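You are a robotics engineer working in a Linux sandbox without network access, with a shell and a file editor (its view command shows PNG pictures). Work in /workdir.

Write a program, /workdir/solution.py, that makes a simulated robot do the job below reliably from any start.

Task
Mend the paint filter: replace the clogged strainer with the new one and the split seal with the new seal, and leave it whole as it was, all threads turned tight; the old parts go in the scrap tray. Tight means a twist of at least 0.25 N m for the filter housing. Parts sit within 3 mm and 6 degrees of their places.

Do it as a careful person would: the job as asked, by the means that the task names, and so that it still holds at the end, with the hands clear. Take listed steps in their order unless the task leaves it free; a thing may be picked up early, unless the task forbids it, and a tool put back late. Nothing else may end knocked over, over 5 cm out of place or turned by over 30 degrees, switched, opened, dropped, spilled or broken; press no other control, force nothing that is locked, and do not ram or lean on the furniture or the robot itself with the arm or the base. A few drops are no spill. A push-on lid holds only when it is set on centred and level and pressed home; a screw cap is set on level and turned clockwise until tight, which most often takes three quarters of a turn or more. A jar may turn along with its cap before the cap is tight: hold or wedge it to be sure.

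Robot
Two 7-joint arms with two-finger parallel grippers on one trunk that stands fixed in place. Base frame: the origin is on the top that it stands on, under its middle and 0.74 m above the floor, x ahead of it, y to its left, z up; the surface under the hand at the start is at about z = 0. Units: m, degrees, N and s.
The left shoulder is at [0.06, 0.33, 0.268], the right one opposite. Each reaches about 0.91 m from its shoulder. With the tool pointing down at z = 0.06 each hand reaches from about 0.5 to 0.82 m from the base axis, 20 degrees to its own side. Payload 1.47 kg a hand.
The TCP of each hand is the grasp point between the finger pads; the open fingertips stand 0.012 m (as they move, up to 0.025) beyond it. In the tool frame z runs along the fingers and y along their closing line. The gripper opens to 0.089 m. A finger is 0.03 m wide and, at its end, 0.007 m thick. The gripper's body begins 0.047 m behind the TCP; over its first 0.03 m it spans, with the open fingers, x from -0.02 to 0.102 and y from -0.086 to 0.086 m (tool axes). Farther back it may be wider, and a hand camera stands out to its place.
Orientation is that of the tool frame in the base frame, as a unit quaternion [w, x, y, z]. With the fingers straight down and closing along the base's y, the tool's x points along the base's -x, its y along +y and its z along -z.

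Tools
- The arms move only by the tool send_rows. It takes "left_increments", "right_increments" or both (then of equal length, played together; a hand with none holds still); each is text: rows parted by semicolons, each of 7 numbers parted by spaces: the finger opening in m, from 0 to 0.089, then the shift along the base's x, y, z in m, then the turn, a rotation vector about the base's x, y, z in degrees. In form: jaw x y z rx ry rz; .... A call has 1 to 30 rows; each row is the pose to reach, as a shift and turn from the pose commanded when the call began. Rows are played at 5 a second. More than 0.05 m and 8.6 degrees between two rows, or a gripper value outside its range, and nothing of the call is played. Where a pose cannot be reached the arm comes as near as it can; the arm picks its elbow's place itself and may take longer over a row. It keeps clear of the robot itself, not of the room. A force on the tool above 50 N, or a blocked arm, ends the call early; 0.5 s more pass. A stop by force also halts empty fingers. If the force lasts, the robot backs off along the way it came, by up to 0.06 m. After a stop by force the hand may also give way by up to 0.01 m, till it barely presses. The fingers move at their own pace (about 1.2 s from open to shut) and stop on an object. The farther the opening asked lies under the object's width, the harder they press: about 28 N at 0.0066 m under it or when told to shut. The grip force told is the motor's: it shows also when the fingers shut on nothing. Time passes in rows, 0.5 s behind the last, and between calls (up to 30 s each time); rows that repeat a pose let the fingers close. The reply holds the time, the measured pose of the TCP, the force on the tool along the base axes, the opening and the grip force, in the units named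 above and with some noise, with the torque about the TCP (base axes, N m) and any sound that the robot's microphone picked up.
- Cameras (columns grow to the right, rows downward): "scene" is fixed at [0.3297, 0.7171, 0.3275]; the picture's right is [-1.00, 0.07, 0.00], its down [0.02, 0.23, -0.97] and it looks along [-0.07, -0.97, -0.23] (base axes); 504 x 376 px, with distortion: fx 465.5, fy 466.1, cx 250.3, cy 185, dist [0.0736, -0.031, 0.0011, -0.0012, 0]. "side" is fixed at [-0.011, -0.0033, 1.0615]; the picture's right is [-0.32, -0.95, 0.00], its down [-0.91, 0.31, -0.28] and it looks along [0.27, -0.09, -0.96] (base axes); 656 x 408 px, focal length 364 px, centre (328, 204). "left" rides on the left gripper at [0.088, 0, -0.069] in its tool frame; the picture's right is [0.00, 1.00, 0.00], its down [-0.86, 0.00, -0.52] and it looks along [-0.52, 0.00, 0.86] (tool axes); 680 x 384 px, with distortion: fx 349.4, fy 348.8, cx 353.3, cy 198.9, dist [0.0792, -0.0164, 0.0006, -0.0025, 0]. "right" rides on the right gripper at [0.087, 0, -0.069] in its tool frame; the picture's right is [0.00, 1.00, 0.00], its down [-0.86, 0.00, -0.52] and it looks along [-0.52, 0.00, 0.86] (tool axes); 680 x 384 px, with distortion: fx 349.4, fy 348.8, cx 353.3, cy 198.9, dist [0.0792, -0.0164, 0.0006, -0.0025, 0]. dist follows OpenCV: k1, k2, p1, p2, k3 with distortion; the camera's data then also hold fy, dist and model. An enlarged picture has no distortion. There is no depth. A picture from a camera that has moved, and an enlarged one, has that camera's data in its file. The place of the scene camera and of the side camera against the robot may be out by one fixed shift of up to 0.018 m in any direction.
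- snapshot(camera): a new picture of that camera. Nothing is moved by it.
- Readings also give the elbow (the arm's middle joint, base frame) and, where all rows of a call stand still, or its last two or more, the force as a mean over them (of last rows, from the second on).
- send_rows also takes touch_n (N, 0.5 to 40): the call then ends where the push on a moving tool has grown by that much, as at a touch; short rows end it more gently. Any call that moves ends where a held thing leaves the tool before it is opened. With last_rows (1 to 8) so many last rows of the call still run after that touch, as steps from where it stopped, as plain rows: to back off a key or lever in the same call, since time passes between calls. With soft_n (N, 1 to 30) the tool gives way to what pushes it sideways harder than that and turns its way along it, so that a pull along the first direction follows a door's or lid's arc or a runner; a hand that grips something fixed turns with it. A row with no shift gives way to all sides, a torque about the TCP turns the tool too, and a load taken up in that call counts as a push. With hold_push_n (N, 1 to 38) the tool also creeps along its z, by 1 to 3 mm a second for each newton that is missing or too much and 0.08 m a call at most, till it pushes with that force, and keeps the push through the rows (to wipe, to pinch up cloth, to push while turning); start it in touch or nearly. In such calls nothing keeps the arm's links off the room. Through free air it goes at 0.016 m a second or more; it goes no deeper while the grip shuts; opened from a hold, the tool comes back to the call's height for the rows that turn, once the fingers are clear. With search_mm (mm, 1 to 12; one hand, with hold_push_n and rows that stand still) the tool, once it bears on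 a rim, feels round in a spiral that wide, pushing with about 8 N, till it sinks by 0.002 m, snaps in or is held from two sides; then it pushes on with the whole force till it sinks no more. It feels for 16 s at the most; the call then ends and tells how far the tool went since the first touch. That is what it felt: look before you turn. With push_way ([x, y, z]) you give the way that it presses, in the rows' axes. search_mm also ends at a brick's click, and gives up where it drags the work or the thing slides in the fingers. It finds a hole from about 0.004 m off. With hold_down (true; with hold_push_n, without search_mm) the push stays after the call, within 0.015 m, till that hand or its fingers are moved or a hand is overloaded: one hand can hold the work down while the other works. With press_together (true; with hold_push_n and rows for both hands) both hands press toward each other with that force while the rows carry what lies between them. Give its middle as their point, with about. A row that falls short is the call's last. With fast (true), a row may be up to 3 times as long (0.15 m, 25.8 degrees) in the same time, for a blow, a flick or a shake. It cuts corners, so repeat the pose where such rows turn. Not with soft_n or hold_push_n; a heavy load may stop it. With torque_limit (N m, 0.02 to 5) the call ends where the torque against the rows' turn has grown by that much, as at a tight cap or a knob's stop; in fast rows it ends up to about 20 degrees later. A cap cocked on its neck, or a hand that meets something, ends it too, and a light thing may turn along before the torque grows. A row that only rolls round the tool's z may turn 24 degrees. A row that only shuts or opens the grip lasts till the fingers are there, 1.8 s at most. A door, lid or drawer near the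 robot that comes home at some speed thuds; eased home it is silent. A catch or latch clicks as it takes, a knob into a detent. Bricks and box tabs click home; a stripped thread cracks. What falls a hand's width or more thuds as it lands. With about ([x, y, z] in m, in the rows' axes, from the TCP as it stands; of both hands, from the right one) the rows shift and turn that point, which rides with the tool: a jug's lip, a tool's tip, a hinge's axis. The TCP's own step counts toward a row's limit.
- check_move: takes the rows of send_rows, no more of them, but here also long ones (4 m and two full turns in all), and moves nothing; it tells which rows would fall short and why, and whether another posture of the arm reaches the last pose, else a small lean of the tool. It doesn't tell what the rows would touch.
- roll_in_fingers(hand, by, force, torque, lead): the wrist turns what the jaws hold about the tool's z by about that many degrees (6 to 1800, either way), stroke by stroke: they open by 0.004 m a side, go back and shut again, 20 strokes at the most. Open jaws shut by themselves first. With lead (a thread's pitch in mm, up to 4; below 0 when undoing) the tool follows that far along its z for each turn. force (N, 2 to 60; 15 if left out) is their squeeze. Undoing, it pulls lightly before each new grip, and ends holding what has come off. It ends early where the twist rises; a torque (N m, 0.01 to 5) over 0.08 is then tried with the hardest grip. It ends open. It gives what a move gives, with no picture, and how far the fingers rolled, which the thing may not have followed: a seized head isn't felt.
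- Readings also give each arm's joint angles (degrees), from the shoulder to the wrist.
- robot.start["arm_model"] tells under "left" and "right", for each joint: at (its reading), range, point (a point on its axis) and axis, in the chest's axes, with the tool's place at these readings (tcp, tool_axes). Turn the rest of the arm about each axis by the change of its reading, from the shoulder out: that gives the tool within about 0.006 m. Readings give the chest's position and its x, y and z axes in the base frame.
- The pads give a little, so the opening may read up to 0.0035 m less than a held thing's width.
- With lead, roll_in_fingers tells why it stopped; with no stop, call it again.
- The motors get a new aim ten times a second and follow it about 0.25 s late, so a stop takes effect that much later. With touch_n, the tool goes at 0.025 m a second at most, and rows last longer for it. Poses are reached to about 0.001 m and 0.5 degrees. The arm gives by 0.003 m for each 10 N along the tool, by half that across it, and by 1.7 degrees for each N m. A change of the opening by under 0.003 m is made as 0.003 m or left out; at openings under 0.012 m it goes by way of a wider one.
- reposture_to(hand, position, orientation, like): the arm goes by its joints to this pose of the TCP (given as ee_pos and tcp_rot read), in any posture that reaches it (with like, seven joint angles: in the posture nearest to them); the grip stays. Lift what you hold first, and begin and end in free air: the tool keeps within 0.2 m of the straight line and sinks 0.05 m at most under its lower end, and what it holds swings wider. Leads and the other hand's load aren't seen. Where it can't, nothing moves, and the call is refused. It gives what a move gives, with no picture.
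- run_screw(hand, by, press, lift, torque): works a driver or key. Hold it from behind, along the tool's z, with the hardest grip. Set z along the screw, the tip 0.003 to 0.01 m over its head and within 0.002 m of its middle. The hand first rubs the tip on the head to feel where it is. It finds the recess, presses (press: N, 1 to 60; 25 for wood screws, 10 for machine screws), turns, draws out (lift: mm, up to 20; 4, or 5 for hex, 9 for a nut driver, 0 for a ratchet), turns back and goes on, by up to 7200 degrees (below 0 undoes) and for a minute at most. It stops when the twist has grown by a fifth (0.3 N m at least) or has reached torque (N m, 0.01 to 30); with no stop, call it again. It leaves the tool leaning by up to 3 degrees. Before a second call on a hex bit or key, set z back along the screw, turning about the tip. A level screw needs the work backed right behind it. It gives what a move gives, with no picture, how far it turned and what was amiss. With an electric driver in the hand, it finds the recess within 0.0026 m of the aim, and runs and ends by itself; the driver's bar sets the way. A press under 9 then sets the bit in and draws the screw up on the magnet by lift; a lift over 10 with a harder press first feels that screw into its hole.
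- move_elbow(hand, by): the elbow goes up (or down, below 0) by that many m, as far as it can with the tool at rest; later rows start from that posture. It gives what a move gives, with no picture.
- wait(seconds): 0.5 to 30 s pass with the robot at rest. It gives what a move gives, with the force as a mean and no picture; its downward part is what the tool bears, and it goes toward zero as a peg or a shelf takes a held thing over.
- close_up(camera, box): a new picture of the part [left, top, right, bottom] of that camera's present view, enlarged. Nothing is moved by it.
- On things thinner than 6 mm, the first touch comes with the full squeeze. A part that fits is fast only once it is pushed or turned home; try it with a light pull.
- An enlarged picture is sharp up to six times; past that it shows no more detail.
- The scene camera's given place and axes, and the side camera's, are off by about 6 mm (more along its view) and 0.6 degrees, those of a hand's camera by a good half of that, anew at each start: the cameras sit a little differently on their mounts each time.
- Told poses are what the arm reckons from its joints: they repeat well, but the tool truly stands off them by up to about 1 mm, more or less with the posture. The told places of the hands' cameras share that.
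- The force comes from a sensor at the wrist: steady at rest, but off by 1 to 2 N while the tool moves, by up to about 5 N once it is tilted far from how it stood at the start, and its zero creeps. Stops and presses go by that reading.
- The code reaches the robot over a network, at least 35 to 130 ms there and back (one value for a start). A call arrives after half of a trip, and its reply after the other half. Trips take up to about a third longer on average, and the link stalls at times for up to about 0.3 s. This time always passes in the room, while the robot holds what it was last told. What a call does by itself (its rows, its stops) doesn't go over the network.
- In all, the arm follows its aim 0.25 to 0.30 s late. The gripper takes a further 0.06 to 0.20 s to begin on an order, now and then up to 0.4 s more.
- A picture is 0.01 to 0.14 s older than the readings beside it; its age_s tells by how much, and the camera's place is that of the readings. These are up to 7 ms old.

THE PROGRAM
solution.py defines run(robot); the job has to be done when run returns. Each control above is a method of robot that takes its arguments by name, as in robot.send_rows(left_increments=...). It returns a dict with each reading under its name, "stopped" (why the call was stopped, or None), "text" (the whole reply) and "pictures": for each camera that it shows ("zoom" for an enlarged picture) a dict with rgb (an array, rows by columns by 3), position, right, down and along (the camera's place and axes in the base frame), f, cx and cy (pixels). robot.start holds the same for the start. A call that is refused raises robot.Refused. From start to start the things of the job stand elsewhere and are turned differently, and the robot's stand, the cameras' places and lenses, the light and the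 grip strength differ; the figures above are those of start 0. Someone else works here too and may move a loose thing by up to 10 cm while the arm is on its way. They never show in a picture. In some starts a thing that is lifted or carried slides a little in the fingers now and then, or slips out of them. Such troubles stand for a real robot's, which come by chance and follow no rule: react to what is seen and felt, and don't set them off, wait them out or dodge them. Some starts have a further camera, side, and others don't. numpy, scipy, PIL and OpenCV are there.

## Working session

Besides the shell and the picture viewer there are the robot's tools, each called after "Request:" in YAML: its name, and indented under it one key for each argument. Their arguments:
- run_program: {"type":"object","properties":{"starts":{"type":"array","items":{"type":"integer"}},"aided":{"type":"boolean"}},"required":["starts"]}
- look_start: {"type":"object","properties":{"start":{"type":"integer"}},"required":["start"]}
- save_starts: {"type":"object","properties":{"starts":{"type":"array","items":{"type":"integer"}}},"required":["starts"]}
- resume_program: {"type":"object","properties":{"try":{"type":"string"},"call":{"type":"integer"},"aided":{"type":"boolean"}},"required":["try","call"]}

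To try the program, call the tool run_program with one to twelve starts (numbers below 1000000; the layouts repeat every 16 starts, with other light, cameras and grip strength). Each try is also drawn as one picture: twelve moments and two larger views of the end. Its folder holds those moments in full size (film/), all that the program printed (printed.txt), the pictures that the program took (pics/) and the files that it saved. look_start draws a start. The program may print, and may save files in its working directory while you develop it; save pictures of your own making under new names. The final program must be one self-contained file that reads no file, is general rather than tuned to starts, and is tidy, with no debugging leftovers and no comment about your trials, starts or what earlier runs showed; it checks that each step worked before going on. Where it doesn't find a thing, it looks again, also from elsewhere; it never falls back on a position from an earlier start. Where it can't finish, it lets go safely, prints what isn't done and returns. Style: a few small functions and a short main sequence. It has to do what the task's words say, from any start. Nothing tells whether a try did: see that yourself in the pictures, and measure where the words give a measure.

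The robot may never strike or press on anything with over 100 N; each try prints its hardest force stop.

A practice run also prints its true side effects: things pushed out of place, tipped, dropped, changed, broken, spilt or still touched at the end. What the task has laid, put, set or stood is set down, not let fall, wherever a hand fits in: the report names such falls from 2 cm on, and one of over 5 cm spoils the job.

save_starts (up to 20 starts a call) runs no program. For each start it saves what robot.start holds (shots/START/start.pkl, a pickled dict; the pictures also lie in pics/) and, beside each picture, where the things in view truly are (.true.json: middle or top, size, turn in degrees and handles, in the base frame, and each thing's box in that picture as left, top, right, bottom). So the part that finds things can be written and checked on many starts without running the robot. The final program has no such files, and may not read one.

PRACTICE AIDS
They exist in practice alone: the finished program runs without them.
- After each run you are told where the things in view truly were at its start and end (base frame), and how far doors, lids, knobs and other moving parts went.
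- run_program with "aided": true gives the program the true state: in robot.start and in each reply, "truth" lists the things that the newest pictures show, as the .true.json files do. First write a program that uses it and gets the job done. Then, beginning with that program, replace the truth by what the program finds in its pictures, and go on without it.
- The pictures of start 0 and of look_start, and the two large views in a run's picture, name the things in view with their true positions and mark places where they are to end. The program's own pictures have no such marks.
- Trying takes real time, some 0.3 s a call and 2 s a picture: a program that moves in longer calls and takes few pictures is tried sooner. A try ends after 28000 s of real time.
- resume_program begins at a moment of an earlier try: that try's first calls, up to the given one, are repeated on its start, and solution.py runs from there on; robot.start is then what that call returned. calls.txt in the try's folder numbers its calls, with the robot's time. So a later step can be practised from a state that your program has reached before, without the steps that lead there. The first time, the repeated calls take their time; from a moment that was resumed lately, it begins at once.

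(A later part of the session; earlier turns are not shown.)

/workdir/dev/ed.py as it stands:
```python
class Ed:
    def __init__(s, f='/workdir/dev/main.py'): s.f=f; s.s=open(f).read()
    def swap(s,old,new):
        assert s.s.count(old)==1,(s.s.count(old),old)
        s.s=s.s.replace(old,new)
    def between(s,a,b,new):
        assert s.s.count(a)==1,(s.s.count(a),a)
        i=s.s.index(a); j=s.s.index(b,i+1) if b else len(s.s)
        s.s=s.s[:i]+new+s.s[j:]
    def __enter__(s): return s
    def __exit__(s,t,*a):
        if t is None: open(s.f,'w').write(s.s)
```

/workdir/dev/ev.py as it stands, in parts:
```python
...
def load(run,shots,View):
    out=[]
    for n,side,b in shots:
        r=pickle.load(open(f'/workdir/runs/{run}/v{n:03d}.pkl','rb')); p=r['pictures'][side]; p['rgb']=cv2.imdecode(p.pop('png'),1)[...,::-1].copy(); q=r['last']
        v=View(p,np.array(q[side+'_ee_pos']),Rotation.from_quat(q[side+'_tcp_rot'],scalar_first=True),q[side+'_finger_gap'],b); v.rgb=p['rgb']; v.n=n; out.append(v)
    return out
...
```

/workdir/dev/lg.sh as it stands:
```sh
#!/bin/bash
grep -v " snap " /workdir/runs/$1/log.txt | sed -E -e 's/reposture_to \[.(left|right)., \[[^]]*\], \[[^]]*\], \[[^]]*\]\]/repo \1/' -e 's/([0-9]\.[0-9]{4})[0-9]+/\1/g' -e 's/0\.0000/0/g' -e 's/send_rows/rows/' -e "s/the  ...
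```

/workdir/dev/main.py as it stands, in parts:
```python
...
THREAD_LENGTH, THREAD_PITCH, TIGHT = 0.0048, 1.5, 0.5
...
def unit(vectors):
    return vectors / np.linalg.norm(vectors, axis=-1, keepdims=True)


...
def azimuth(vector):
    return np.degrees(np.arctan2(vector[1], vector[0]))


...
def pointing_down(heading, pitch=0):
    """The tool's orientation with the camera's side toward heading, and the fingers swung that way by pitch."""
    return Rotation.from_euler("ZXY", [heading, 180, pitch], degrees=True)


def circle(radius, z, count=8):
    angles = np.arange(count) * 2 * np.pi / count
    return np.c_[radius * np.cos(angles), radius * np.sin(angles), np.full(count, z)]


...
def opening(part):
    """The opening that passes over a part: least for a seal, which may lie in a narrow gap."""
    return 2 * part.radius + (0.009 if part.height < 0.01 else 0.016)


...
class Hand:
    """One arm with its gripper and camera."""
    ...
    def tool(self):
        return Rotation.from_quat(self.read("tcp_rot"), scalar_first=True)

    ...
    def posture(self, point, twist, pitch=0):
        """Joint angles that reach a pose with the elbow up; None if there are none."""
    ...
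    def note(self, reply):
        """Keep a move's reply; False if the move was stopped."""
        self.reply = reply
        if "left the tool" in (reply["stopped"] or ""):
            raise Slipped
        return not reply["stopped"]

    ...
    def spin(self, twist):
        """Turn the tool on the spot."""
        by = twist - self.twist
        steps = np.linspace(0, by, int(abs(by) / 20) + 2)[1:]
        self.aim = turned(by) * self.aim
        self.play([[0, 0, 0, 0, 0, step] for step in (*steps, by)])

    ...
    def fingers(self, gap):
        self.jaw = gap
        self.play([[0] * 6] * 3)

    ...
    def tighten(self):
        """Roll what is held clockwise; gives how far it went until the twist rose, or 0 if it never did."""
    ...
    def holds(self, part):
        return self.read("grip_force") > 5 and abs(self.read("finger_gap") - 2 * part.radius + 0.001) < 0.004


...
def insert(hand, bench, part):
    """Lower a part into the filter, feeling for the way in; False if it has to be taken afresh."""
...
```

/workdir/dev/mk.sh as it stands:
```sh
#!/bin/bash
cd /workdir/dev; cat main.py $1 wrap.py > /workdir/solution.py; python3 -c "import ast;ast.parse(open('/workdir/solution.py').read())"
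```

```bash
cd /workdir/runs; f() { sed -E 's/0\.00000/0/g; s/reposture_to \[.(left|right)., \[[^]]*\], \[[^]]*\], \[[^]]*\]\]/repo/; s/the force on the tool changed by as much as was asked.*/TOUCH/; s/stopped in //; s/\(left hand\)//; s/send_rows \[[^]]*\]/rows/' | grep -v -E "snap|cand|  pose |ratio" | cut -c1-250; }; grep -h "leant" 029_start9[45]/log.txt | f; grep -B4 -m1 "leant" 029_start94/log.txt | f;  grep -E "^#39[2-4] " 029_start95/log.txt | f; grep -l -E "leant|struck|knock" */log.txt; grep -oh "q=\[[^]]*\] .*" */log.txt | sed -E 's/q=\[[^]]*\] //; s/-?[0-9.]+/N/g' | tr '|' '\n' | sed -E 's/^ +//; s/ +$//' | sort | uniq -c | sort -rn | awk '$1<400' | cut -c1-170 | head -40
```

```text
#384 t=872.2 roll_in_fingers ['left', 900, 1.5, 30, 0.5] p=[0.5189, 0.0504, 0.1489] F=[-1.0, -3.3, -0.5] Tz=-0.03 gap=0.0484 g=24.5 q=[-31, 71, 95, 103, -71, 90, -177] the left forearm leant on something, up to 37 N | hardest press of base, trunk or 
#385 t=880.1 roll_in_fingers ['left', 900, 1.5, 30, 0.5] p=[0.5238, 0.055, 0.158] F=[0.1, -0.4, -0.4] Tz=0.0 gap=0.0733 g=0.0 q=[-31, 72, 97, 103, -73, 92, -177] the left forearm leant on something, up to 52 N | hardest press of base, trunk or arm so
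#386 t=905.3 roll_in_fingers ['left', 900, 1.5, 30, 0.5] p=[0.5179, 0.0511, 0.1619] F=[0.2, -0.6, -0.5] Tz=0.01 gap=0.0744 g=0.0 q=[-28, 38, 72, 106, -40, 66, 13] the left forearm leant on something, up to 33 N | hardest press of base, trunk or arm s
#395 t=686.2 rows p=[0.3448, -0.1743, 0.0929] F=[-0.1, -1.0, -0.3] Tz=-0.15 gap=0.0255 g=27.5 q=[34, 63, 3, 72, 67, 103, -139] the left forearm leant on something, up to 36 N | hardest press of base, trunk or arm so far: 36 N
#396 t=690.9 rows p=[0.3433, -0.1737, 0.0753] F=[0.0, -0.9, -0.5] Tz=-0.14 gap=0.0255 g=27.8 q=[34, 66, 4, 70, 67, 103, -140] the left forearm leant on something, up to 58 N | hardest press of base, trunk or arm so far: 58 N | row 20 : TOUCH
#397 t=692.5 rows p=[0.3429, -0.173, 0.0738] F=[0.0, -1.0, -0.2] Tz=-0.16 gap=0.0416 g=0.0 q=[34, 66, 4, 70, 67, 103, -140] the left forearm leant on something, up to 13 N | hardest press of base, trunk or arm so far: 58 N
#398 t=694.9 rows p=[0.3424, -0.1726, 0.1425] F=[0.1, -1.0, -0.3] Tz=-0.16 gap=0.0416 g=0.1 q=[32, 57, 5, 76, 67, 104, -135] the left forearm leant on something, up to 6 N | hardest press of base, trunk or arm so far: 58 N
#381 t=784.2 rows p=[0.5193, 0.0483, 0.1502] F=[0.3, -0.2, -0.3] Tz=0.0 gap=0.066 g=0.0 q=[30, 18, 2, 108, -1, 55, -49] 
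#382 t=786.0 rows p=[0.5199, 0.0484, 0.1504] F=[0.6, -0.1, -0.2] Tz=0.01 gap=0.0489 g=26.8 q=[30, 17, 2, 108, -1, 54, -49] 
.. grasp housing True off [0.4648 0.2645 0.4   ] F [ 0.1899 -0.5769  0.2027]
#383 t=853.0 roll_in_fingers ['left', 900, 1.5, 30, 0.5] p=[0.5196, 0.0497, 0.1484] F=[0.3, -0.3, -0.5] Tz=0.0 gap=0.0733 g=0.0 q=[17, 18, 16, 108, -7, 54, -45] fingers rolled: 900.0 | strokes: 7
#384 t=872.2 roll_in_fingers ['left', 900, 1.5, 30, 0.5] p=[0.5189, 0.0504, 0.1489] F=[-1.0, -3.3, -0.5] Tz=-0.03 gap=0.0484 g=24.5 q=[-31, 71, 95, 103, -71, 90, -177] the left forearm leant on something, up to 37 N | hardest press of base, trunk or 
#392 t=675.2 repo p=[0.34, -0.1695, 0.2641] F=[0.1, -0.1, -0.6] Tz=-0.01 gap=0.0255 g=28.2 q=[58, 19, 4, 86, -1, 74, -89] 
#393 t=677.5 repo p=[0.34, -0.1699, 0.2639] F=[0.2, -0.6, -0.4] Tz=-0.12 gap=0.0255 g=28.3 q=[33, 43, 3, 80, 71, 108, -127] 
#394 t=683.6 rows p=[0.3403, -0.1698, 0.1251] F=[0.1, -0.8, -0.4] Tz=-0.14 gap=0.0255 g=27.8 q=[34, 58, 2, 76, 68, 105, -138] 
029_start94/log.txt
029_start95/log.txt
    155 strokes: N
    155 fingers rolled: N
    130 heard: thud
     36 stopped: the twist at the wrist rose to the torque asked for
     32 stopped: it has come off its thread and is still held
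     27 left hand out of reach, approached as far as the arm can: row N (row N: joint N, N at its end (N is at the shoulder); short by N m and N degrees)
     21 the left tool went since the first touch: [N, N, N]
     20 left hand out of reach, approached as far as the arm can: row N (row N: the arm is stretched; short by N m and N degrees)
     13 stopped in row N (left hand): the held thing left the tool; the commanded pose is now the measured one
     10 stopped (left hand): the held thing left the tool; the commanded pose is now the measured one
      7 the left forearm leant on something, up to N N
      7 stopped in row N (left hand): it sank and bears again, or is held from two sides; the commanded pose is now the measured one
      6 left hand out of reach, approached as far as the arm can: row N (row N: the arm would meet the robot's body; short by N m and N degrees)
      6 heard: thud, thud
      4 stopped in row N (left hand): the force on the tool passed its limit at N N (the readings are from after the stop); the commanded pose is now the measured one
      2 stopped: the arm was blocked (forearm on something outside); the commanded pose is now the measured one
      2 stopped: it turns too hard, or the strokes slip, at about N N m
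      2 stopped (left hand): the arm was blocked (arm near the other arm); the commanded pose is now the measured one
      1 stopped: the grip shut on nothing
      1 stopped (left hand): the force on the tool passed its limit at N N (the readings are from after the stop); the commanded pose is now the measured one
      1 left hand out of reach, approached as far as the arm can: row N (row N: the arm would meet the other arm; short by N m and N degrees)
      1 heard: thud, thud, thud
```

```bash
cd /workdir/runs; f() { sed -E 's/0\.00000/0/g; s/reposture_to \[.(left|right)., \[[^]]*\], \[[^]]*\], \[[^]]*\]\]/repo/; s/the force on the tool changed by as much as was asked.*/TOUCH/; s/stopped in //; s/\(left hand\)//; s/send_rows \[[^]]*\]/rows/; s/hardest press[^|]*//; s/ F=\[[^]]*\]//' | cut -c1-330; }; sed -n '/^#382 /,$p' 029_start94/log.txt | f; echo; for r in 02[0-9]*; do grep -B2 -A5 -m1 "roll_in_fingers" $r/log.txt | grep -E "^#" | sed -E 's/.*(q=\[[^]]*\]).*rolled: ([0-9.]*).*strokes: ([0-9]*).*/\1 r\2 s\3/; s/^#.*(q=\[[^]]*\]).*/\1/; s/, /,/g' | head -4 | tr '\n' ' ' | sed "s/^/$r /"; echo; done | grep q=
```

```text
#382 t=786.0 rows p=[0.5199, 0.0484, 0.1504] Tz=0.01 gap=0.0489 g=26.8 q=[30, 17, 2, 108, -1, 54, -49] 
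.. grasp housing True off [0.4648 0.2645 0.4   ] F [ 0.1899 -0.5769  0.2027]
#383 t=853.0 roll_in_fingers ['left', 900, 1.5, 30, 0.5] p=[0.5196, 0.0497, 0.1484] Tz=0.0 gap=0.0733 g=0.0 q=[17, 18, 16, 108, -7, 54, -45] fingers rolled: 900.0 | strokes: 7
#384 t=872.2 roll_in_fingers ['left', 900, 1.5, 30, 0.5] p=[0.5189, 0.0504, 0.1489] Tz=-0.03 gap=0.0484 g=24.5 q=[-31, 71, 95, 103, -71, 90, -177] the left forearm leant on something, up to 37 N | | stopped: the arm was blocked (forearm on something outside); the commanded pose is now the measured one | fingers rolled: 140.0 | s
#385 t=880.1 roll_in_fingers ['left', 900, 1.5, 30, 0.5] p=[0.5238, 0.055, 0.158] Tz=0.0 gap=0.0733 g=0.0 q=[-31, 72, 97, 103, -73, 92, -177] the left forearm leant on something, up to 52 N | | stopped: the arm was blocked (forearm on something outside); the commanded pose is now the measured one | fingers rolled: 0.0 | strokes:
#386 t=905.3 roll_in_fingers ['left', 900, 1.5, 30, 0.5] p=[0.5179, 0.0511, 0.1619] Tz=0.01 gap=0.0744 g=0.0 q=[-28, 38, 72, 106, -40, 66, 13] the left forearm leant on something, up to 33 N | | fingers rolled: 30.0 | strokes: 2 | stopped: the twist at the wrist rose to the torque asked for
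>> MOVED leaflet [0.421, 0.337, 0.133] -> [0.421, 0.33, 0.133] yaw -1.0->-1.0
.. tight 1070.0 True
#387 t=911.3 rows p=[0.518, 0.0513, 0.4197] Tz=0.0 gap=0.0889 g=0.1 q=[-12, 31, 73, 62, -31, 105, 4] 

020_start52 q=[37,-8,0,140,0,48,-40] q=[26,-8,11,140,3,48,-43] r900.0 s7 q=[20,-8,17,140,3,48,20] r162.0 s4 q=[19,-14,14,99,4,94,19] 
020_start54 q=[70,25,1,96,-1,58,-10] q=[29,37,53,95,-33,65,-170] r900.0 s6 q=[50,28,25,96,-14,59,-11] r183.0 s4 q=[61,36,25,36,-16,110,-14] 
022_start75 q=[52,22,2,101,-1,57,-30] q=[34,25,22,100,-11,59,-24] r900.0 s7 q=[39,24,16,100,-8,58,18] r187.0 s4 q=[43,27,18,49,-8,105,17] 
026_start80 q=[72,26,-1,96,1,59,-130] q=[38,31,40,96,-22,60,-116] r900.0 s6 q=[42,30,35,96,-19,59,-75] r193.0 s3 q=[58,37,34,36,-21,111,-79] 
026_start81 q=[28,26,1,96,0,59,-60] q=[13,27,19,95,-10,60,-54] r900.0 s7 q=[20,27,10,95,-5,59,0] r181.0 s4 q=[24,35,10,35,-6,110,-2] 
026_start82 q=[37,-8,0,139,0,49,-130] q=[30,-8,8,140,0,48,-130] r900.0 s6 q=[28,-8,10,140,1,48,-105] r183.0 s3 q=[27,-14,8,99,2,94,-106] 
026_start83 q=[69,25,2,96,-1,58,-9] q=[29,37,53,95,-33,65,-169] r900.0 s6 q=[42,30,35,96,-20,60,-64] r239.0 s6 q=[57,37,35,36,-22,111,-69] 
026_start84 q=[37,-8,0,140,0,49,-50] q=[26,-8,10,140,3,47,-53] r900.0 s7 q=[22,-9,15,141,4,47,0] r179.0 s4 q=[21,-14,13,100,3,94,-1] 
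027_start87 q=[34,-8,3,140,0,48,-140] q=[30,-8,7,140,1,47,-140] r900.0 s6 q=[21,-8,16,140,3,48,-17] r214.0 s4 q=[20,-14,13,100,4,94,-18] 
027_start89 q=[32,17,-1,108,0,54,140] q=[13,18,20,109,-8,53,-35] r900.0 s6 q=[0,21,35,108,-14,56,-114] r232.0 s6 q=[6,21,37,62,-12,101,-117] 
027_start90 q=[71,26,0,96,0,59,90] q=[41,31,37,96,-21,60,-77] r900.0 s6 q=[64,26,9,96,-5,58,92] r342.0 s7 q=[67,34,9,37,-6,109,91] 
028_start92 q=[65,20,-1,104,0,56,-20] q=[45,22,22,104,-10,56,-14] r900.0 s7 q=[41,23,27,104,-12,56,-34] r194.0 s4 q=[46,24,29,56,-12,102,-36] 
029_start93 q=[28,26,1,96,-1,59,11] q=[-2,31,38,96,-21,60,-157] r900.0 s6 q=[3,29,31,96,-17,59,-118] r154.0 s3 q=[17,37,31,35,-19,111,-122] 
029_start94 q=[30,17,2,108,-1,54,-49] q=[17,18,16,108,-7,54,-45] r900.0 s7 q=[-31,71,95,103,-71,90,-177] r140.0 s3 q=[-31,72,97,103,-73,92,-177] r0.0 s0 
029_start95 q=[37,10,-3,118,1,52,39] q=[11,12,25,118,-7,51,-136] r900.0 s6 q=[12,11,23,118,-6,51,-103] r176.0 s3 q=[13,8,24,76,-4,97,-105] 
```

```bash
cd /workdir; python3 - <<'E'
import pickle,glob,numpy as np
s=pickle.load(open(sorted(glob.glob('shots/*/start.pkl'))[0],'rb'))
m=s['arm_model']['left']; print(np.round(np.array(m['point'])+s['chest position'],3), s['left_elbow'], m['tcp'], m['range'])
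E
sed -n '/STEP housing take_off/,/STEP retainer/p' runs/029_start94/log.txt | grep -oE "^#[0-9]+|q=\[[^]]*\]" | paste - - | tr -d ' ' | awk 'NR%3==0' | tr '\n' ' '; grep -n "def tighten" -A12 dev/main.py;  grep -n "def spin" -A8 dev/main.py
```

```text
[[ 0.06   0.33   0.268]
 [ 0.06   0.33   0.268]
 [ 0.078  0.31   0.56 ]
 [ 0.112  0.27   0.555]
 [ 0.338  0.003  0.576]
 [ 0.338  0.003  0.576]
 [ 0.387 -0.055  0.479]] [0.112, 0.2698, 0.5549] [0.3874, -0.0555, 0.0611] [[-175.0, 175.0], [-116.0, 118.0], [-175.0, 175.0], [-3.0, 181.0], [-175.0, 175.0], [-95.0, 178.0], [-175.0, 175.0]]
#73	q=[28,17,4,107,-2,56,-49] #76	q=[28,18,4,108,-1,55,-49] #79	q=[19,18,14,108,-5,55,-118] #82	q=[47,18,-17,107,7,55,112] #85	q=[18,18,15,108,-6,55,-112] #88	q=[45,18,-15,108,5,55,113] #91	q=[16,18,17,108,-7,55,-112] #94	q=[43,18,-13,108,5,55,112] #97	q=[15,18,18,107,-6,56,-113] #100	q=[43,18,-12,107,4,56,113] #103	q=[14,18,19,107,-7,56,-112] #106	q=[42,16,-12,107,4,57,113] #109	q=[21,-2,-2,108,0,73,-110] #112	q=[20,12,-1,127,0,41,-110] #115	q=[20,5,-1,123,0,52,-110] 524:    def tighten(self):
525-        """Roll what is held clockwise; gives how far it went until the twist rose, or 0 if it never did."""
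526-        rolled = 0
527-        for _ in range(6):
528-            self.note(self.robot.roll_in_fingers(hand=self.side, by=900, lead=THREAD_PITCH, force=30, torque=TIGHT))
529-            self.aim, self.jaw = pointing_down(azimuth(self.tool.apply([1, 0, 0]))), OPEN
530-            rolled += self.reply["fingers rolled"]
531-            if "rose" in (self.reply["stopped"] or ""):
532-                return rolled
533-        return 0
534-
535-    def holds(self, part):
536-        return self.read("grip_force") > 5 and abs(self.read("finger_gap") - 2 * part.radius + 0.001) < 0.004
497:    def spin(self, twist):
498-        """Turn the tool on the spot."""
499-        by = twist - self.twist
500-        steps = np.linspace(0, by, int(abs(by) / 20) + 2)[1:]
501-        self.aim = turned(by) * self.aim
502-        self.play([[0, 0, 0, 0, 0, step] for step in (*steps, by)])
503-
504-    def comes_away(self):
505-        """Pull lightly on what is held; False, with the hand back in place, if it is fast."""
```

```bash
cd /workdir/dev && python3 - <<'E'
from ed import Ed
with Ed() as e:
    e.between("    def tighten(self):","    def holds(",'''    def tighten(self, part):
        """Turn a part clockwise, stroke by stroke; gives how far it went until the twist rose, or 0 if it never did."""
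        rolled = 0
        for _ in range(14):
            self.fingers(opening(part))
            self.spin(80)
            self.note(self.robot.roll_in_fingers(hand=self.side, by=150, lead=THREAD_PITCH, force=30, torque=TIGHT))
            self.aim = pointing_down(azimuth(self.tool.apply([1, 0, 0])))
            rolled += self.reply["fingers rolled"]
            if "rose" in (self.reply["stopped"] or ""):
                return rolled
        return 0

''')
    e.swap("hand.tighten()","hand.tighten(part)")
    e.between("    def tool_pose(self, joints):","    def posture(",'''    def link(self, joints):
        """How the angles of the first so many joints turn and shift the link behind them."""
        turn, shift = np.eye(3), np.array(self.robot.start["chest position"])
        for axis, point, at, angle in zip(self.model["axis"], self.model["point"], self.model["at"], joints):
            step = Rotation.from_rotvec(unit(np.array(axis)) * (angle - at), degrees=True).as_matrix()
            shift, turn = shift + turn @ (point - step @ point), turn @ step
        return turn, shift

    def tool_pose(self, joints):
        turn, shift = self.link(joints)
        return turn @ self.model["tcp"] + shift, Rotation.from_matrix(turn @ np.transpose(self.model["tool_axes"]))

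    def forearm(self, joints):
        """Points under the half of the forearm that is next to the wrist."""
        turn, shift = self.link(joints[:4])
        line = np.linspace(self.model["point"][3], self.model["point"][5], 11)[4:] @ turn.T + shift
        return (line[:, None] + np.vstack([circle(0.025, -0.08), circle(0.05, -0.06)])).reshape(-1, 3)

''')
    e.swap("""            body, tips = pose.point + tool.apply(gripper), pose.point + tool.apply(fingers)
""","""            body, tips = pose.point + tool.apply(gripper), pose.point + tool.apply(fingers)
            joints = hand.posture(pose.point, pose.twist, pose.pitch)
            if joints is not None and pose.pitch > 45:
                body = np.vstack([body, hand.forearm(joints)])
""")
    e.swap("""            awkward = hand.posture(pose.point, pose.twist, pose.pitch) is None
""","")
    e.swap("2 * awkward","2 * (joints is None)")
E
./mk.sh; python3 - <<'E'
import sys; sys.path.insert(0,'/workdir/dev')
import pickle,glob,numpy as np, main
class R: start=pickle.load(open(sorted(glob.glob('/workdir/shots/*/start.pkl'))[0],'rb'))
h=main.Hand(R,'left'); q=[34,63,3,72,67,103,-139]
print(h.tool_pose(q)[0]); print(np.round(h.forearm(q).reshape(7,-1,3).mean(1),3))
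E
```

```text
[ 0.34503104 -0.17322685  0.09407953]
[[ 0.389  0.097  0.209]
 [ 0.413  0.079  0.191]
 [ 0.437  0.061  0.172]
 [ 0.46   0.043  0.153]
 [ 0.484  0.025  0.135]
 [ 0.508  0.007  0.116]
 [ 0.532 -0.011  0.097]]
```

Request:
run_program:
  starts: [110]
  aided: true

```text
start 110: the program ran to its end; ended at 806 s after 342 calls; force stops 0; side effects: none; picture: runs/030_start110/film.png
truly, at the start (base frame, m): new seal middle [0.556, 0.144, 0.005], turned -56.0 degrees; new strainer middle [0.335, -0.177, 0.035], turned -99.0 degrees; filter housing middle [0.52, 0.05, 0.117], turned 0.0 degrees; split seal middle [0.52, 0.05, 0.056], turned 0.0 degrees; scrap tray top [0.18, -0.04, 0.004], turned 0.0 degrees; leaflet middle [0.421, 0.341, 0.133], turned -1.0 degrees
truly, at the end (base frame, m): new seal middle [0.52, 0.05, 0.056], turned 13.0 degrees; new strainer middle [0.519, 0.049, 0.106], turned 1.0 degrees; filter retainer middle [0.52, 0.049, 0.152], turned 30.0 degrees; filter housing middle [0.52, 0.05, 0.117], turned 58.0 degrees; clogged strainer middle [0.133, -0.004, 0.039], turned 83.0 degrees; split seal middle [0.216, -0.043, 0.009], turned 103.0 degrees; scrap tray top [0.18, -0.04, 0.004], turned 0.0 degrees
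```

```bash
cd /workdir/runs; r=$(ls | tail -1); grep -E "roll_in|^.. tight" $r/log.txt | sed -E 's/roll_in_fingers \[[^]]*\]//; s/, /,/g' | cut -c1-260
```

```text
#320 t=693.9  p=[0.5206,0.0514,0.1498] F=[-0.1,-0.4,0.5] Tz=0.0 gap=0.0744 g=0.0 q=[24,18,8,108,-3,55,-68] fingers rolled: 150.0 | strokes: 2
#323 t=706.6  p=[0.5199,0.0502,0.1492] F=[0.0,-0.1,0.1] Tz=0.0 gap=0.0741 g=0.0 q=[17,18,16,108,-6,55,-68] fingers rolled: 150.0 | strokes: 2
#326 t=718.9  p=[0.5202,0.0507,0.1485] F=[-0.4,-0.1,0.1] Tz=0.0 gap=0.0741 g=0.1 q=[15,18,17,108,-7,54,-69] fingers rolled: 150.0 | strokes: 2
#329 t=731.5  p=[0.52,0.051,0.1481] F=[0.2,0.2,0.3] Tz=0.0 gap=0.0735 g=0.0 q=[14,19,19,108,-7,55,-70] fingers rolled: 150.0 | strokes: 2
#332 t=744.2  p=[0.5199,0.0505,0.1475] F=[-0.3,-0.1,0.3] Tz=0.0 gap=0.0741 g=0.1 q=[13,19,20,108,-8,55,-70] fingers rolled: 150.0 | strokes: 2
#335 t=756.7  p=[0.5203,0.0513,0.1463] F=[-0.1,-0.1,0.4] Tz=0.0 gap=0.0729 g=0.0 q=[12,19,21,108,-8,55,-70] fingers rolled: 150.0 | strokes: 2
#338 t=769.3  p=[0.5203,0.0503,0.146] F=[-0.1,-0.1,0.3] Tz=0.0 gap=0.0729 g=0.0 q=[12,19,22,108,-8,55,-70] fingers rolled: 150.0 | strokes: 2
#341 t=800.0  p=[0.5201,0.0507,0.1454] F=[-0.3,0.0,0.3] Tz=0.0 gap=0.0723 g=0.1 q=[25,18,7,108,-3,54,38] fingers rolled: 88.0 | strokes: 4 | stopped: the twist at the wrist rose to the torque asked for
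.. tight 1138.0 True
```

```bash
cd /workdir && ls && ls dev && wc -l dev/main.py && cat dev/mk.sh && sed -n 1,330p dev/main.py
```

```text
dev
pics
runs
shots
solution.py
start0
tmp
bench
collect.py
crowd.py
data.py
dg.sh
dropper.py
ed.py
ev.py
grid.py
lg.sh
main.py
main_v1.py
main_v2.py
main_v3.py
main_v4.py
main_v5.py
main_v6.py
mk.sh
odd.py
slipper.py
st.sh
sum.sh
vis.py
wrap.py
x.sh
xlib.py
953 dev/main.py
#!/bin/bash
cd /workdir/dev; cat main.py $1 wrap.py > /workdir/solution.py; python3 -c "import ast;ast.parse(open('/workdir/solution.py').read())"
"""Mend the paint filter: take it apart, swap the strainer and the seal, and screw it together again."""
from collections import namedtuple
from contextlib import suppress
from functools import cached_property
from itertools import product

import cv2
import numpy as np
from scipy import ndimage, optimize
from scipy.spatial.transform import Rotation

# knob: radius and height of what stands on the closed top of a cap; seat: height of the part's foot in the filter;
# entry: height at which it first meets the filter; grasp: height of the TCP over its foot;
# edges: the least score of its outline where it stands; sure: the score of a pose that leaves no doubt.
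Part = namedtuple("Part", "name colour radius bore height knob seat entry grasp edges sure")
HOUSING = Part("housing", "dark", 0.025, 0.019, 0.110, (0.018, 0.0035), 0.060, 0.071, 0.090, 0.17, 0.2)
RETAINER = Part("retainer", "red", 0.014, 0.009, 0.016, (0.0065, 0.006), 0.141, 0.151, 0.027, 0.3, 0.33)
CORE = Part("core", "dark", 0.008, 0, 0.094, None, 0.056, 0.071, 0.090, 0.26, 0.36)
NEW_STRAINER = Part("new strainer", "blue", 0.013, 0.0088, 0.070, None, 0.071, 0.151, 0.064, 0.26, 0.21)
NEW_SEAL = Part("new seal", "green", 0.026, 0.019, 0.009, None, 0.051, 0.071, 0.0238, 0.26, 0.26)
OLD_STRAINER = NEW_STRAINER._replace(name="clogged strainer", colour="pale")
OLD_SEAL = NEW_SEAL._replace(name="split seal", colour="brown")

THREAD_LENGTH, THREAD_PITCH, TIGHT = 0.0048, 1.5, 0.5
TRAY_HALF, TRAY_RIM, TRAY_FLOOR = np.array([0.08, 0.065]), 0.035, 0.004
OPEN, CARRY, LOOK, SURVEY = 0.089, 0.2, 0.22, 0.42
ALL_ROUND = range(-150, 151, 60)
UP = np.array([0.0, 0.0, 1.0])
CELL = 0.005
GRID = np.stack(np.meshgrid(np.arange(-0.1, 0.95, CELL), np.arange(-0.75, 0.75, CELL), indexing="ij"), -1)
# The rounds of a search for a pose: how many guesses are kept, how many each begets, and how far those scatter.
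ROUNDS = ((400, 25, 0.004), (600, 5, 0.002), (100, 20, 0.002), (50, 30, 0.0015), (20, 50, 0.001), (10, 50, 0.0005), (1, 1, 0))
CLEAR_EDGE, FAINT = 0.35, 0.03
Find = namedtuple("Find", "score middle axis floor")
Pose = namedtuple("Pose", "point twist pitch cost")


class Trouble(Exception):
    """A step that could not be done."""


class Slipped(Exception):
    """The held part left the fingers, or is caught and has to be let go."""


# ---------------------------------------------------------------- geometry

def wrap(degrees):
    return (degrees + 180) % 360 - 180


def unit(vectors):
    return vectors / np.linalg.norm(vectors, axis=-1, keepdims=True)


def apart(a, b):
    return np.linalg.norm(np.asarray(a)[..., :2] - np.asarray(b)[..., :2], axis=-1)


def count_near(places, point):
    return sum(apart(place, point) < 0.02 for place in places)


def azimuth(vector):
    return np.degrees(np.arctan2(vector[1], vector[0]))


def at_height(points, z):
    xy = np.asarray(points, float)[..., :2]
    return np.concatenate([xy, np.full(xy.shape[:-1] + (1,), z)], -1)


def turned(degrees):
    return Rotation.from_euler("z", degrees, degrees=True)


def tilt(axis):
    return np.degrees(np.arccos(np.clip(axis[2], -1, 1)))


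def pointing_down(heading, pitch=0):
    """The tool's orientation with the camera's side toward heading, and the fingers swung that way by pitch."""
    return Rotation.from_euler("ZXY", [heading, 180, pitch], degrees=True)


def circle(radius, z, count=8):
    angles = np.arange(count) * 2 * np.pi / count
    return np.c_[radius * np.cos(angles), radius * np.sin(angles), np.full(count, z)]


def square(half, step):
    ticks = np.arange(-half, half + step / 2, step)
    return at_height(np.stack(np.meshgrid(ticks, ticks), -1).reshape(-1, 2), 0)


def cells(points):
    """The map's cells under these points."""
    return tuple(np.round((points[:, :2] - GRID[0, 0]) / CELL).astype(int).clip(0, np.array(GRID.shape[:2]) - 1).T)


def fingertip(gap):
    """How far the fingertips stand beyond the TCP at this opening."""
    return np.sqrt(0.055 ** 2 - (gap / 2 - 0.009) ** 2) - 0.030


def opening(part):
    """The opening that passes over a part: least for a seal, which may lie in a narrow gap."""
    return 2 * part.radius + (0.009 if part.height < 0.01 else 0.016)


def finger_points(gap):
    """Points in the ends of the fingers, in the tool frame."""
    return np.array([[x, sign * (gap / 2 + out), fingertip(gap) - up]
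                     for up, half in ((0.002, 0.015), (0.015, 0.02), (0.03, 0.022)) for x in np.linspace(-half, half, 7)
                     for sign in (-1, 1) for out in (0, 0.004, 0.008)])


def gripper_points(gap):
    """Points on the gripper and the wrist, in the tool frame."""
    tip = fingertip(gap)
    finger = ((0, 0), (0.008, 0), (0.016, 0.025), (0.03, 0.04), (0.042, 0.055))
    points = [[x, sign * (gap / 2 + out), tip - up] for x in (-0.016, 0, 0.016) for sign in (-1, 1) for out, up in finger]
    points += [[x, y, -0.047] for x in np.arange(-0.025, 0.111, 0.015) for y in np.linspace(-0.05, 0.05, 7)]
    return np.vstack([points, *(circle(0.048, z, 12) for z in np.arange(-0.08, -0.3, -0.035))])


# ---------------------------------------------------------------- seeing

def sample(image, pixels):
    grid = pixels.reshape(len(pixels), -1, 2).astype(np.float32)
    return cv2.remap(image, grid, None, cv2.INTER_LINEAR).reshape(pixels.shape[:-1])


class View:
    """One picture of a hand's camera, with its colours balanced on the grey fingers."""

    def __init__(self, picture, tcp, tool, gap, bias=(0, 0, 0)):
        self.lens = picture["f"], picture["fy"], picture["cx"], picture["cy"], *picture["dist"]
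        self.eye = np.array(picture["position"]) - tool.apply(bias)
        self.axes = np.array([picture[axis] for axis in ("right", "down", "along")])
        self.tcp, self.tool = tcp, tool
        self.clear = np.ones(picture["rgb"].shape[:2], np.float32)
        tip = fingertip(gap) + 0.002
        for sign in (-1, 1):
            self.hide(tcp + tool.apply([[x, sign * (gap / 2 + out), z] for x in (-0.016, 0.016)
                                        for out, z in ((-0.002, tip), (0.008, tip), (-0.002, -0.03), (0.018, -0.03))]))
        level = np.log(cv2.GaussianBlur(picture["rgb"].astype(np.float32), (0, 0), 0.8) + 8)
        self.light = level.mean(-1)
        self.steepness = ndimage.gaussian_gradient_magnitude(self.light, 1.0)
        self.chroma = level[..., :2] - level[..., 1:]
        self.chroma -= np.median(self.chroma[cv2.erode(1 - self.clear, np.ones((25, 25))) > 0], 0)
        self.clear[:4] = 0
        self.colours = {}

    def project(self, points):
        fx, fy, cx, cy, k1, k2, p1, p2, k3 = self.lens
        x, y, z = np.tensordot(self.axes, points - self.eye, (1, -1)).astype(np.float32)
        z = np.maximum(z, 0.01)
        x, y = np.clip(x / z, -1.6, 1.6), np.clip(y / z, -1.2, 1.2)
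        r = x * x + y * y
        gain = 1 + r * (k1 + r * (k2 + r * k3))
        return np.stack([fx * (x * gain + 2 * p1 * x * y + p2 * (r + 2 * x * x)) + cx,
                         fy * (y * gain + 2 * p2 * x * y + p1 * (r + 2 * y * y)) + cy], -1)

    def hide(self, corners):
        """Leave out what lies behind a known body with these corners."""
        cv2.fillConvexPoly(self.clear, cv2.convexHull(self.project(corners).astype(np.int32)), 0)

    def colour(self, name):
        """How well each pixel fits a colour, from 0 to 1."""
        if name in self.colours:
            return self.colours[name]
        red, green = np.moveaxis(self.chroma, -1, 0)
        shade = np.percentile(self.light, 75) - self.light
        fits = {"red": (red - green - 0.3) / 0.3,
                "green": np.minimum(-red, green) / 0.15 - 0.3,
                "blue": cv2.dilate(np.minimum(-red, -green), np.ones((5, 5))) / 0.1 - 0.7,
                "wood": np.minimum((0.5 * red + 0.87 * green) / 0.1, 3 - abs(0.87 * red - 0.5 * green) / 0.06),
                "brown": np.minimum((0.87 * red - 0.5 * green) / 0.06, 2 - red / 0.4),
                "pale": np.min([ndimage.gaussian_filter(self.steepness, 2) / 0.02 - 1, 2 - shade / 0.2, 3 + (red + green) / 0.1], 0),
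                "dark": np.minimum(shade / 0.3 - 0.5, 3 - np.hypot(red, green) / 0.08)}
        return self.colours.setdefault(name, np.clip(fits[name], 0, 1))

    @cached_property
    def bench(self):
        """The pixels that show bare wood: large smooth warm patches, and the pale wear that joins them."""
        warm, rosy = self.chroma @ [0.5, 0.87], self.chroma @ [0.87, -0.5]
        plain = (warm < 0.6) & (abs(rosy) < 0.12) & (self.clear > 0)
        plain &= self.steepness < 0.03
        patches, _ = ndimage.label(ndimage.binary_opening(plain & (warm > 0.14), iterations=3))
        bare = (np.bincount(patches.ravel()) > 1500)[patches] & (patches > 0)
        if bare.any():
            pale = (warm > 0.04) & (self.light > np.median(self.light[bare]) - 0.1)
            bare = ndimage.binary_propagation(bare, mask=ndimage.binary_opening(plain & (pale | (warm > 0.14)), iterations=3))
            specks, _ = ndimage.label(~bare)
            bare |= (np.bincount(specks.ravel()) < 120)[specks]
        return cv2.erode(bare * self.clear, np.ones((5, 5)))

    @cached_property
    def slopes(self):
        right, down = np.gradient(np.dstack([self.light, 1.5 * self.chroma]), axis=(1, 0))
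        return (right * right).sum(-1), (right * down).sum(-1), (down * down).sum(-1)

    def edge_score(self, points, tangents, shown, cap=np.inf):
        """How strongly the picture shows edges through these points along these tangents, and what share it sees."""
        pixels = self.project(points)
        x, y = np.moveaxis(unit(self.project(points + 0.001 * tangents) - pixels + 1e-9), -1, 0)
        xx, xy, yy = (sample(image, pixels) for image in self.slopes)
        contrast = np.maximum((xx - yy) * (y * y - x * x) - 4 * xy * x * y, 0) ** 0.25
        weights = sample(self.clear, pixels) * shown / shown.sum(-1, keepdims=True)
        return (np.minimum(contrast, cap) * weights).sum(-1), weights.sum(-1)


def frames(axes, toward):
    """For each axis, the rows of a frame that has it as z and has x leaning toward a direction."""
    side = unit(np.cross(axes, toward))
    return np.stack(np.broadcast_arrays(np.cross(side, axes), side, axes), -2)


def outline(part, feet, axes, eye):
    """For each pose of a part: points on its edges, their tangents, and which of them are seen from eye."""
    frame = frames(axes, eye - feet)
    distance, _, level = np.einsum("nij,nj->in", frame, eye - feet)[..., None]
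    cylinders = [(part.radius, 0, part.height, True)]
    if part.knob:
        cylinders.append((part.knob[0], part.height, part.height + part.knob[1], level > -0.3 * distance))
    edges = []
    for radius, low, high, shown in cylinders:
        limb = np.minimum(radius / distance, 1)
        for z, faces_eye in ((low, level < 0), (high, level > high)):
            rim = circle(radius, z, int(1800 * radius) + 8)
            edges.append((rim, np.cross(UP, rim) / radius, shown & (faces_eye | (rim[:, 0] > radius * limb))))
        steps = np.arange(low + 0.002, high - 0.001, 0.003)
        for across in (-np.sqrt(1 - limb ** 2), np.sqrt(1 - limb ** 2)):
            edges.append((np.stack(np.broadcast_arrays(radius * limb, radius * across, steps), -1), UP, shown & (limb < 1)))
    for z, faces_eye in ((0, level < 0), (part.height, level > part.height))[:bool(part.bore) * (1 if part.knob else 2)]:
        rim = circle(part.bore, z, int(1800 * part.bore) + 8)
        edges.append((rim, np.cross(UP, rim) / part.bore, faces_eye))
    edges = [np.broadcast_arrays(points, tangents, shown[..., None]) for points, tangents, shown in edges]
    points, tangents, shown = (np.concatenate(column, 1) for column in zip(*edges))
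    return feet[:, None] + points @ frame, tangents @ frame, shown[..., 0]


def fit_outline(view, part, foot, reach):
    """Slide the outline of a standing part onto the picture's edges; gives its foot and the score."""
    for shifts in (square(reach, 0.001), square(0.001, 0.0002)):
        scores, _ = view.edge_score(*outline(part, foot + shifts, UP, view.eye))
        foot = foot + shifts[scores.argmax()]
    return foot, scores.max()


def colour_share(views, colour, points, spread=1):
    """How much of each set of points shows a colour."""
    total, seen = 0, 0.3
    for view in views:
        pixels = view.project(points)
        total += sample(cv2.dilate(view.colour(colour), np.ones((spread, spread))) * view.clear, pixels).mean(-1)
        seen += sample(view.clear, pixels).mean(-1)
    return total / seen


def solidity(views, points):
    """Near 1 for each set of points through which no view sees bare wood."""
    return np.prod([1 - sample(view.bench, view.project(points)).mean(-1) for view in views], 0)


def colour_score(views, colour, inside, outside, feet):
    """For each foot, how much more of a colour lies on the points inside a thing than on those around it."""
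    return colour_share(views, colour, feet[:, None] + inside, 3) - colour_share(views, colour, feet[:, None] + outside)


def colour_points(part):
    """Points that show a standing part's colour, and points around it that do not."""
    tube = part.bore and not part.knob
    wall = (part.radius + part.bore) / 2 if tube else 0.8 * part.radius
    levels = (0.003, part.height - 0.003) if tube else np.linspace(0.003, part.height - 0.002, 4)
    return (np.vstack([circle(wall, z, 16 // len(levels)) for z in levels]),
            np.vstack([circle(part.radius + 0.017, z) for z in (part.height / 2, part.height)]))


def peaks(places, scores, count, spacing):
    """The best-scoring places, well apart from each other."""
    for _ in range(count):
        place, score = places[scores.argmax()], scores.max()
        scores = np.where(apart(places, place) < spacing, -1, scores)
        if score > 0.04:
            yield place, score


def spot(views, part, feet):
    """The likeliest of these feet for a standing part, by colour and outline; None if it is not there."""
    inside, outside = colour_points(part)
    best, found = 0, None
    for guess, colour in peaks(feet, colour_score(views, part.colour, inside, outside, feet), 6, 0.03):
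        fits = [fit_outline(view, part, guess, 0.016) for view in views
                if sample(view.clear, view.project(guess + inside)).mean() > 0.9]
        edges = np.percentile([score for _, score in fits] or [0], 75)
        dbg('  cand', part.name, guess, colour, edges, len(fits))
        if edges > part.edges and colour * edges ** 2 > best:
            best, found = colour * edges ** 2, np.median([foot for foot, _ in fits], 0)
    return found


def resting_height(part, axes):
    """How high the middle of a part is when it rests on a level top with these axes."""
    corners = [(part.radius, -part.height / 2), (part.radius, part.height / 2)]
    if part.knob:
        corners.append((part.knob[0], part.height / 2 + part.knob[1]))
    return np.max([radius * np.hypot(axes[..., 0], axes[..., 1]) - z * axes[..., 2] for radius, z in corners], 0)


def ribs(views, middle, axis):
    """How strongly the housing shows ribs on the half that this axis points to."""
    wall = np.linspace(0.012, 0.042, 20)[:, None, None] * UP + circle(HOUSING.radius, 0, 100)[np.arange(-14, 15)]
    shades = [sample(view.light, view.project(middle + wall @ frames(axis, view.eye - middle))).mean(0) for view in views]
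    return abs(np.diff(shades, 3)).mean()


def first_guesses(part, place, random):
    """Many middles and axes with which a part might lie near a place on the bench, or sit on its seat."""
    if place[2]:
        axes = unit(UP + random.normal(size=(3000, 3)) * random.choice([0.01, 0.2], (3000, 1)))
        middles = random.choice(square(0.004, 0.002), len(axes)) + at_height(axes, 0) * part.height / 4
    else:
        kinds = random.choice([[1, 1, 1], [1, 1, 0.01], [0.01, 0.01, 1]], 30000, p=[0.45, 0.45, 0.1])
        axes = unit(random.normal(size=kinds.shape) * kinds)
        middles = random.choice(square(0.01 + part.height / 2, 0.002), len(axes))
    middles[:, 2] = resting_height(part, axes) + np.maximum(random.normal(-0.008, 0.015, len(axes)), 0)
    return place + middles, axes
```

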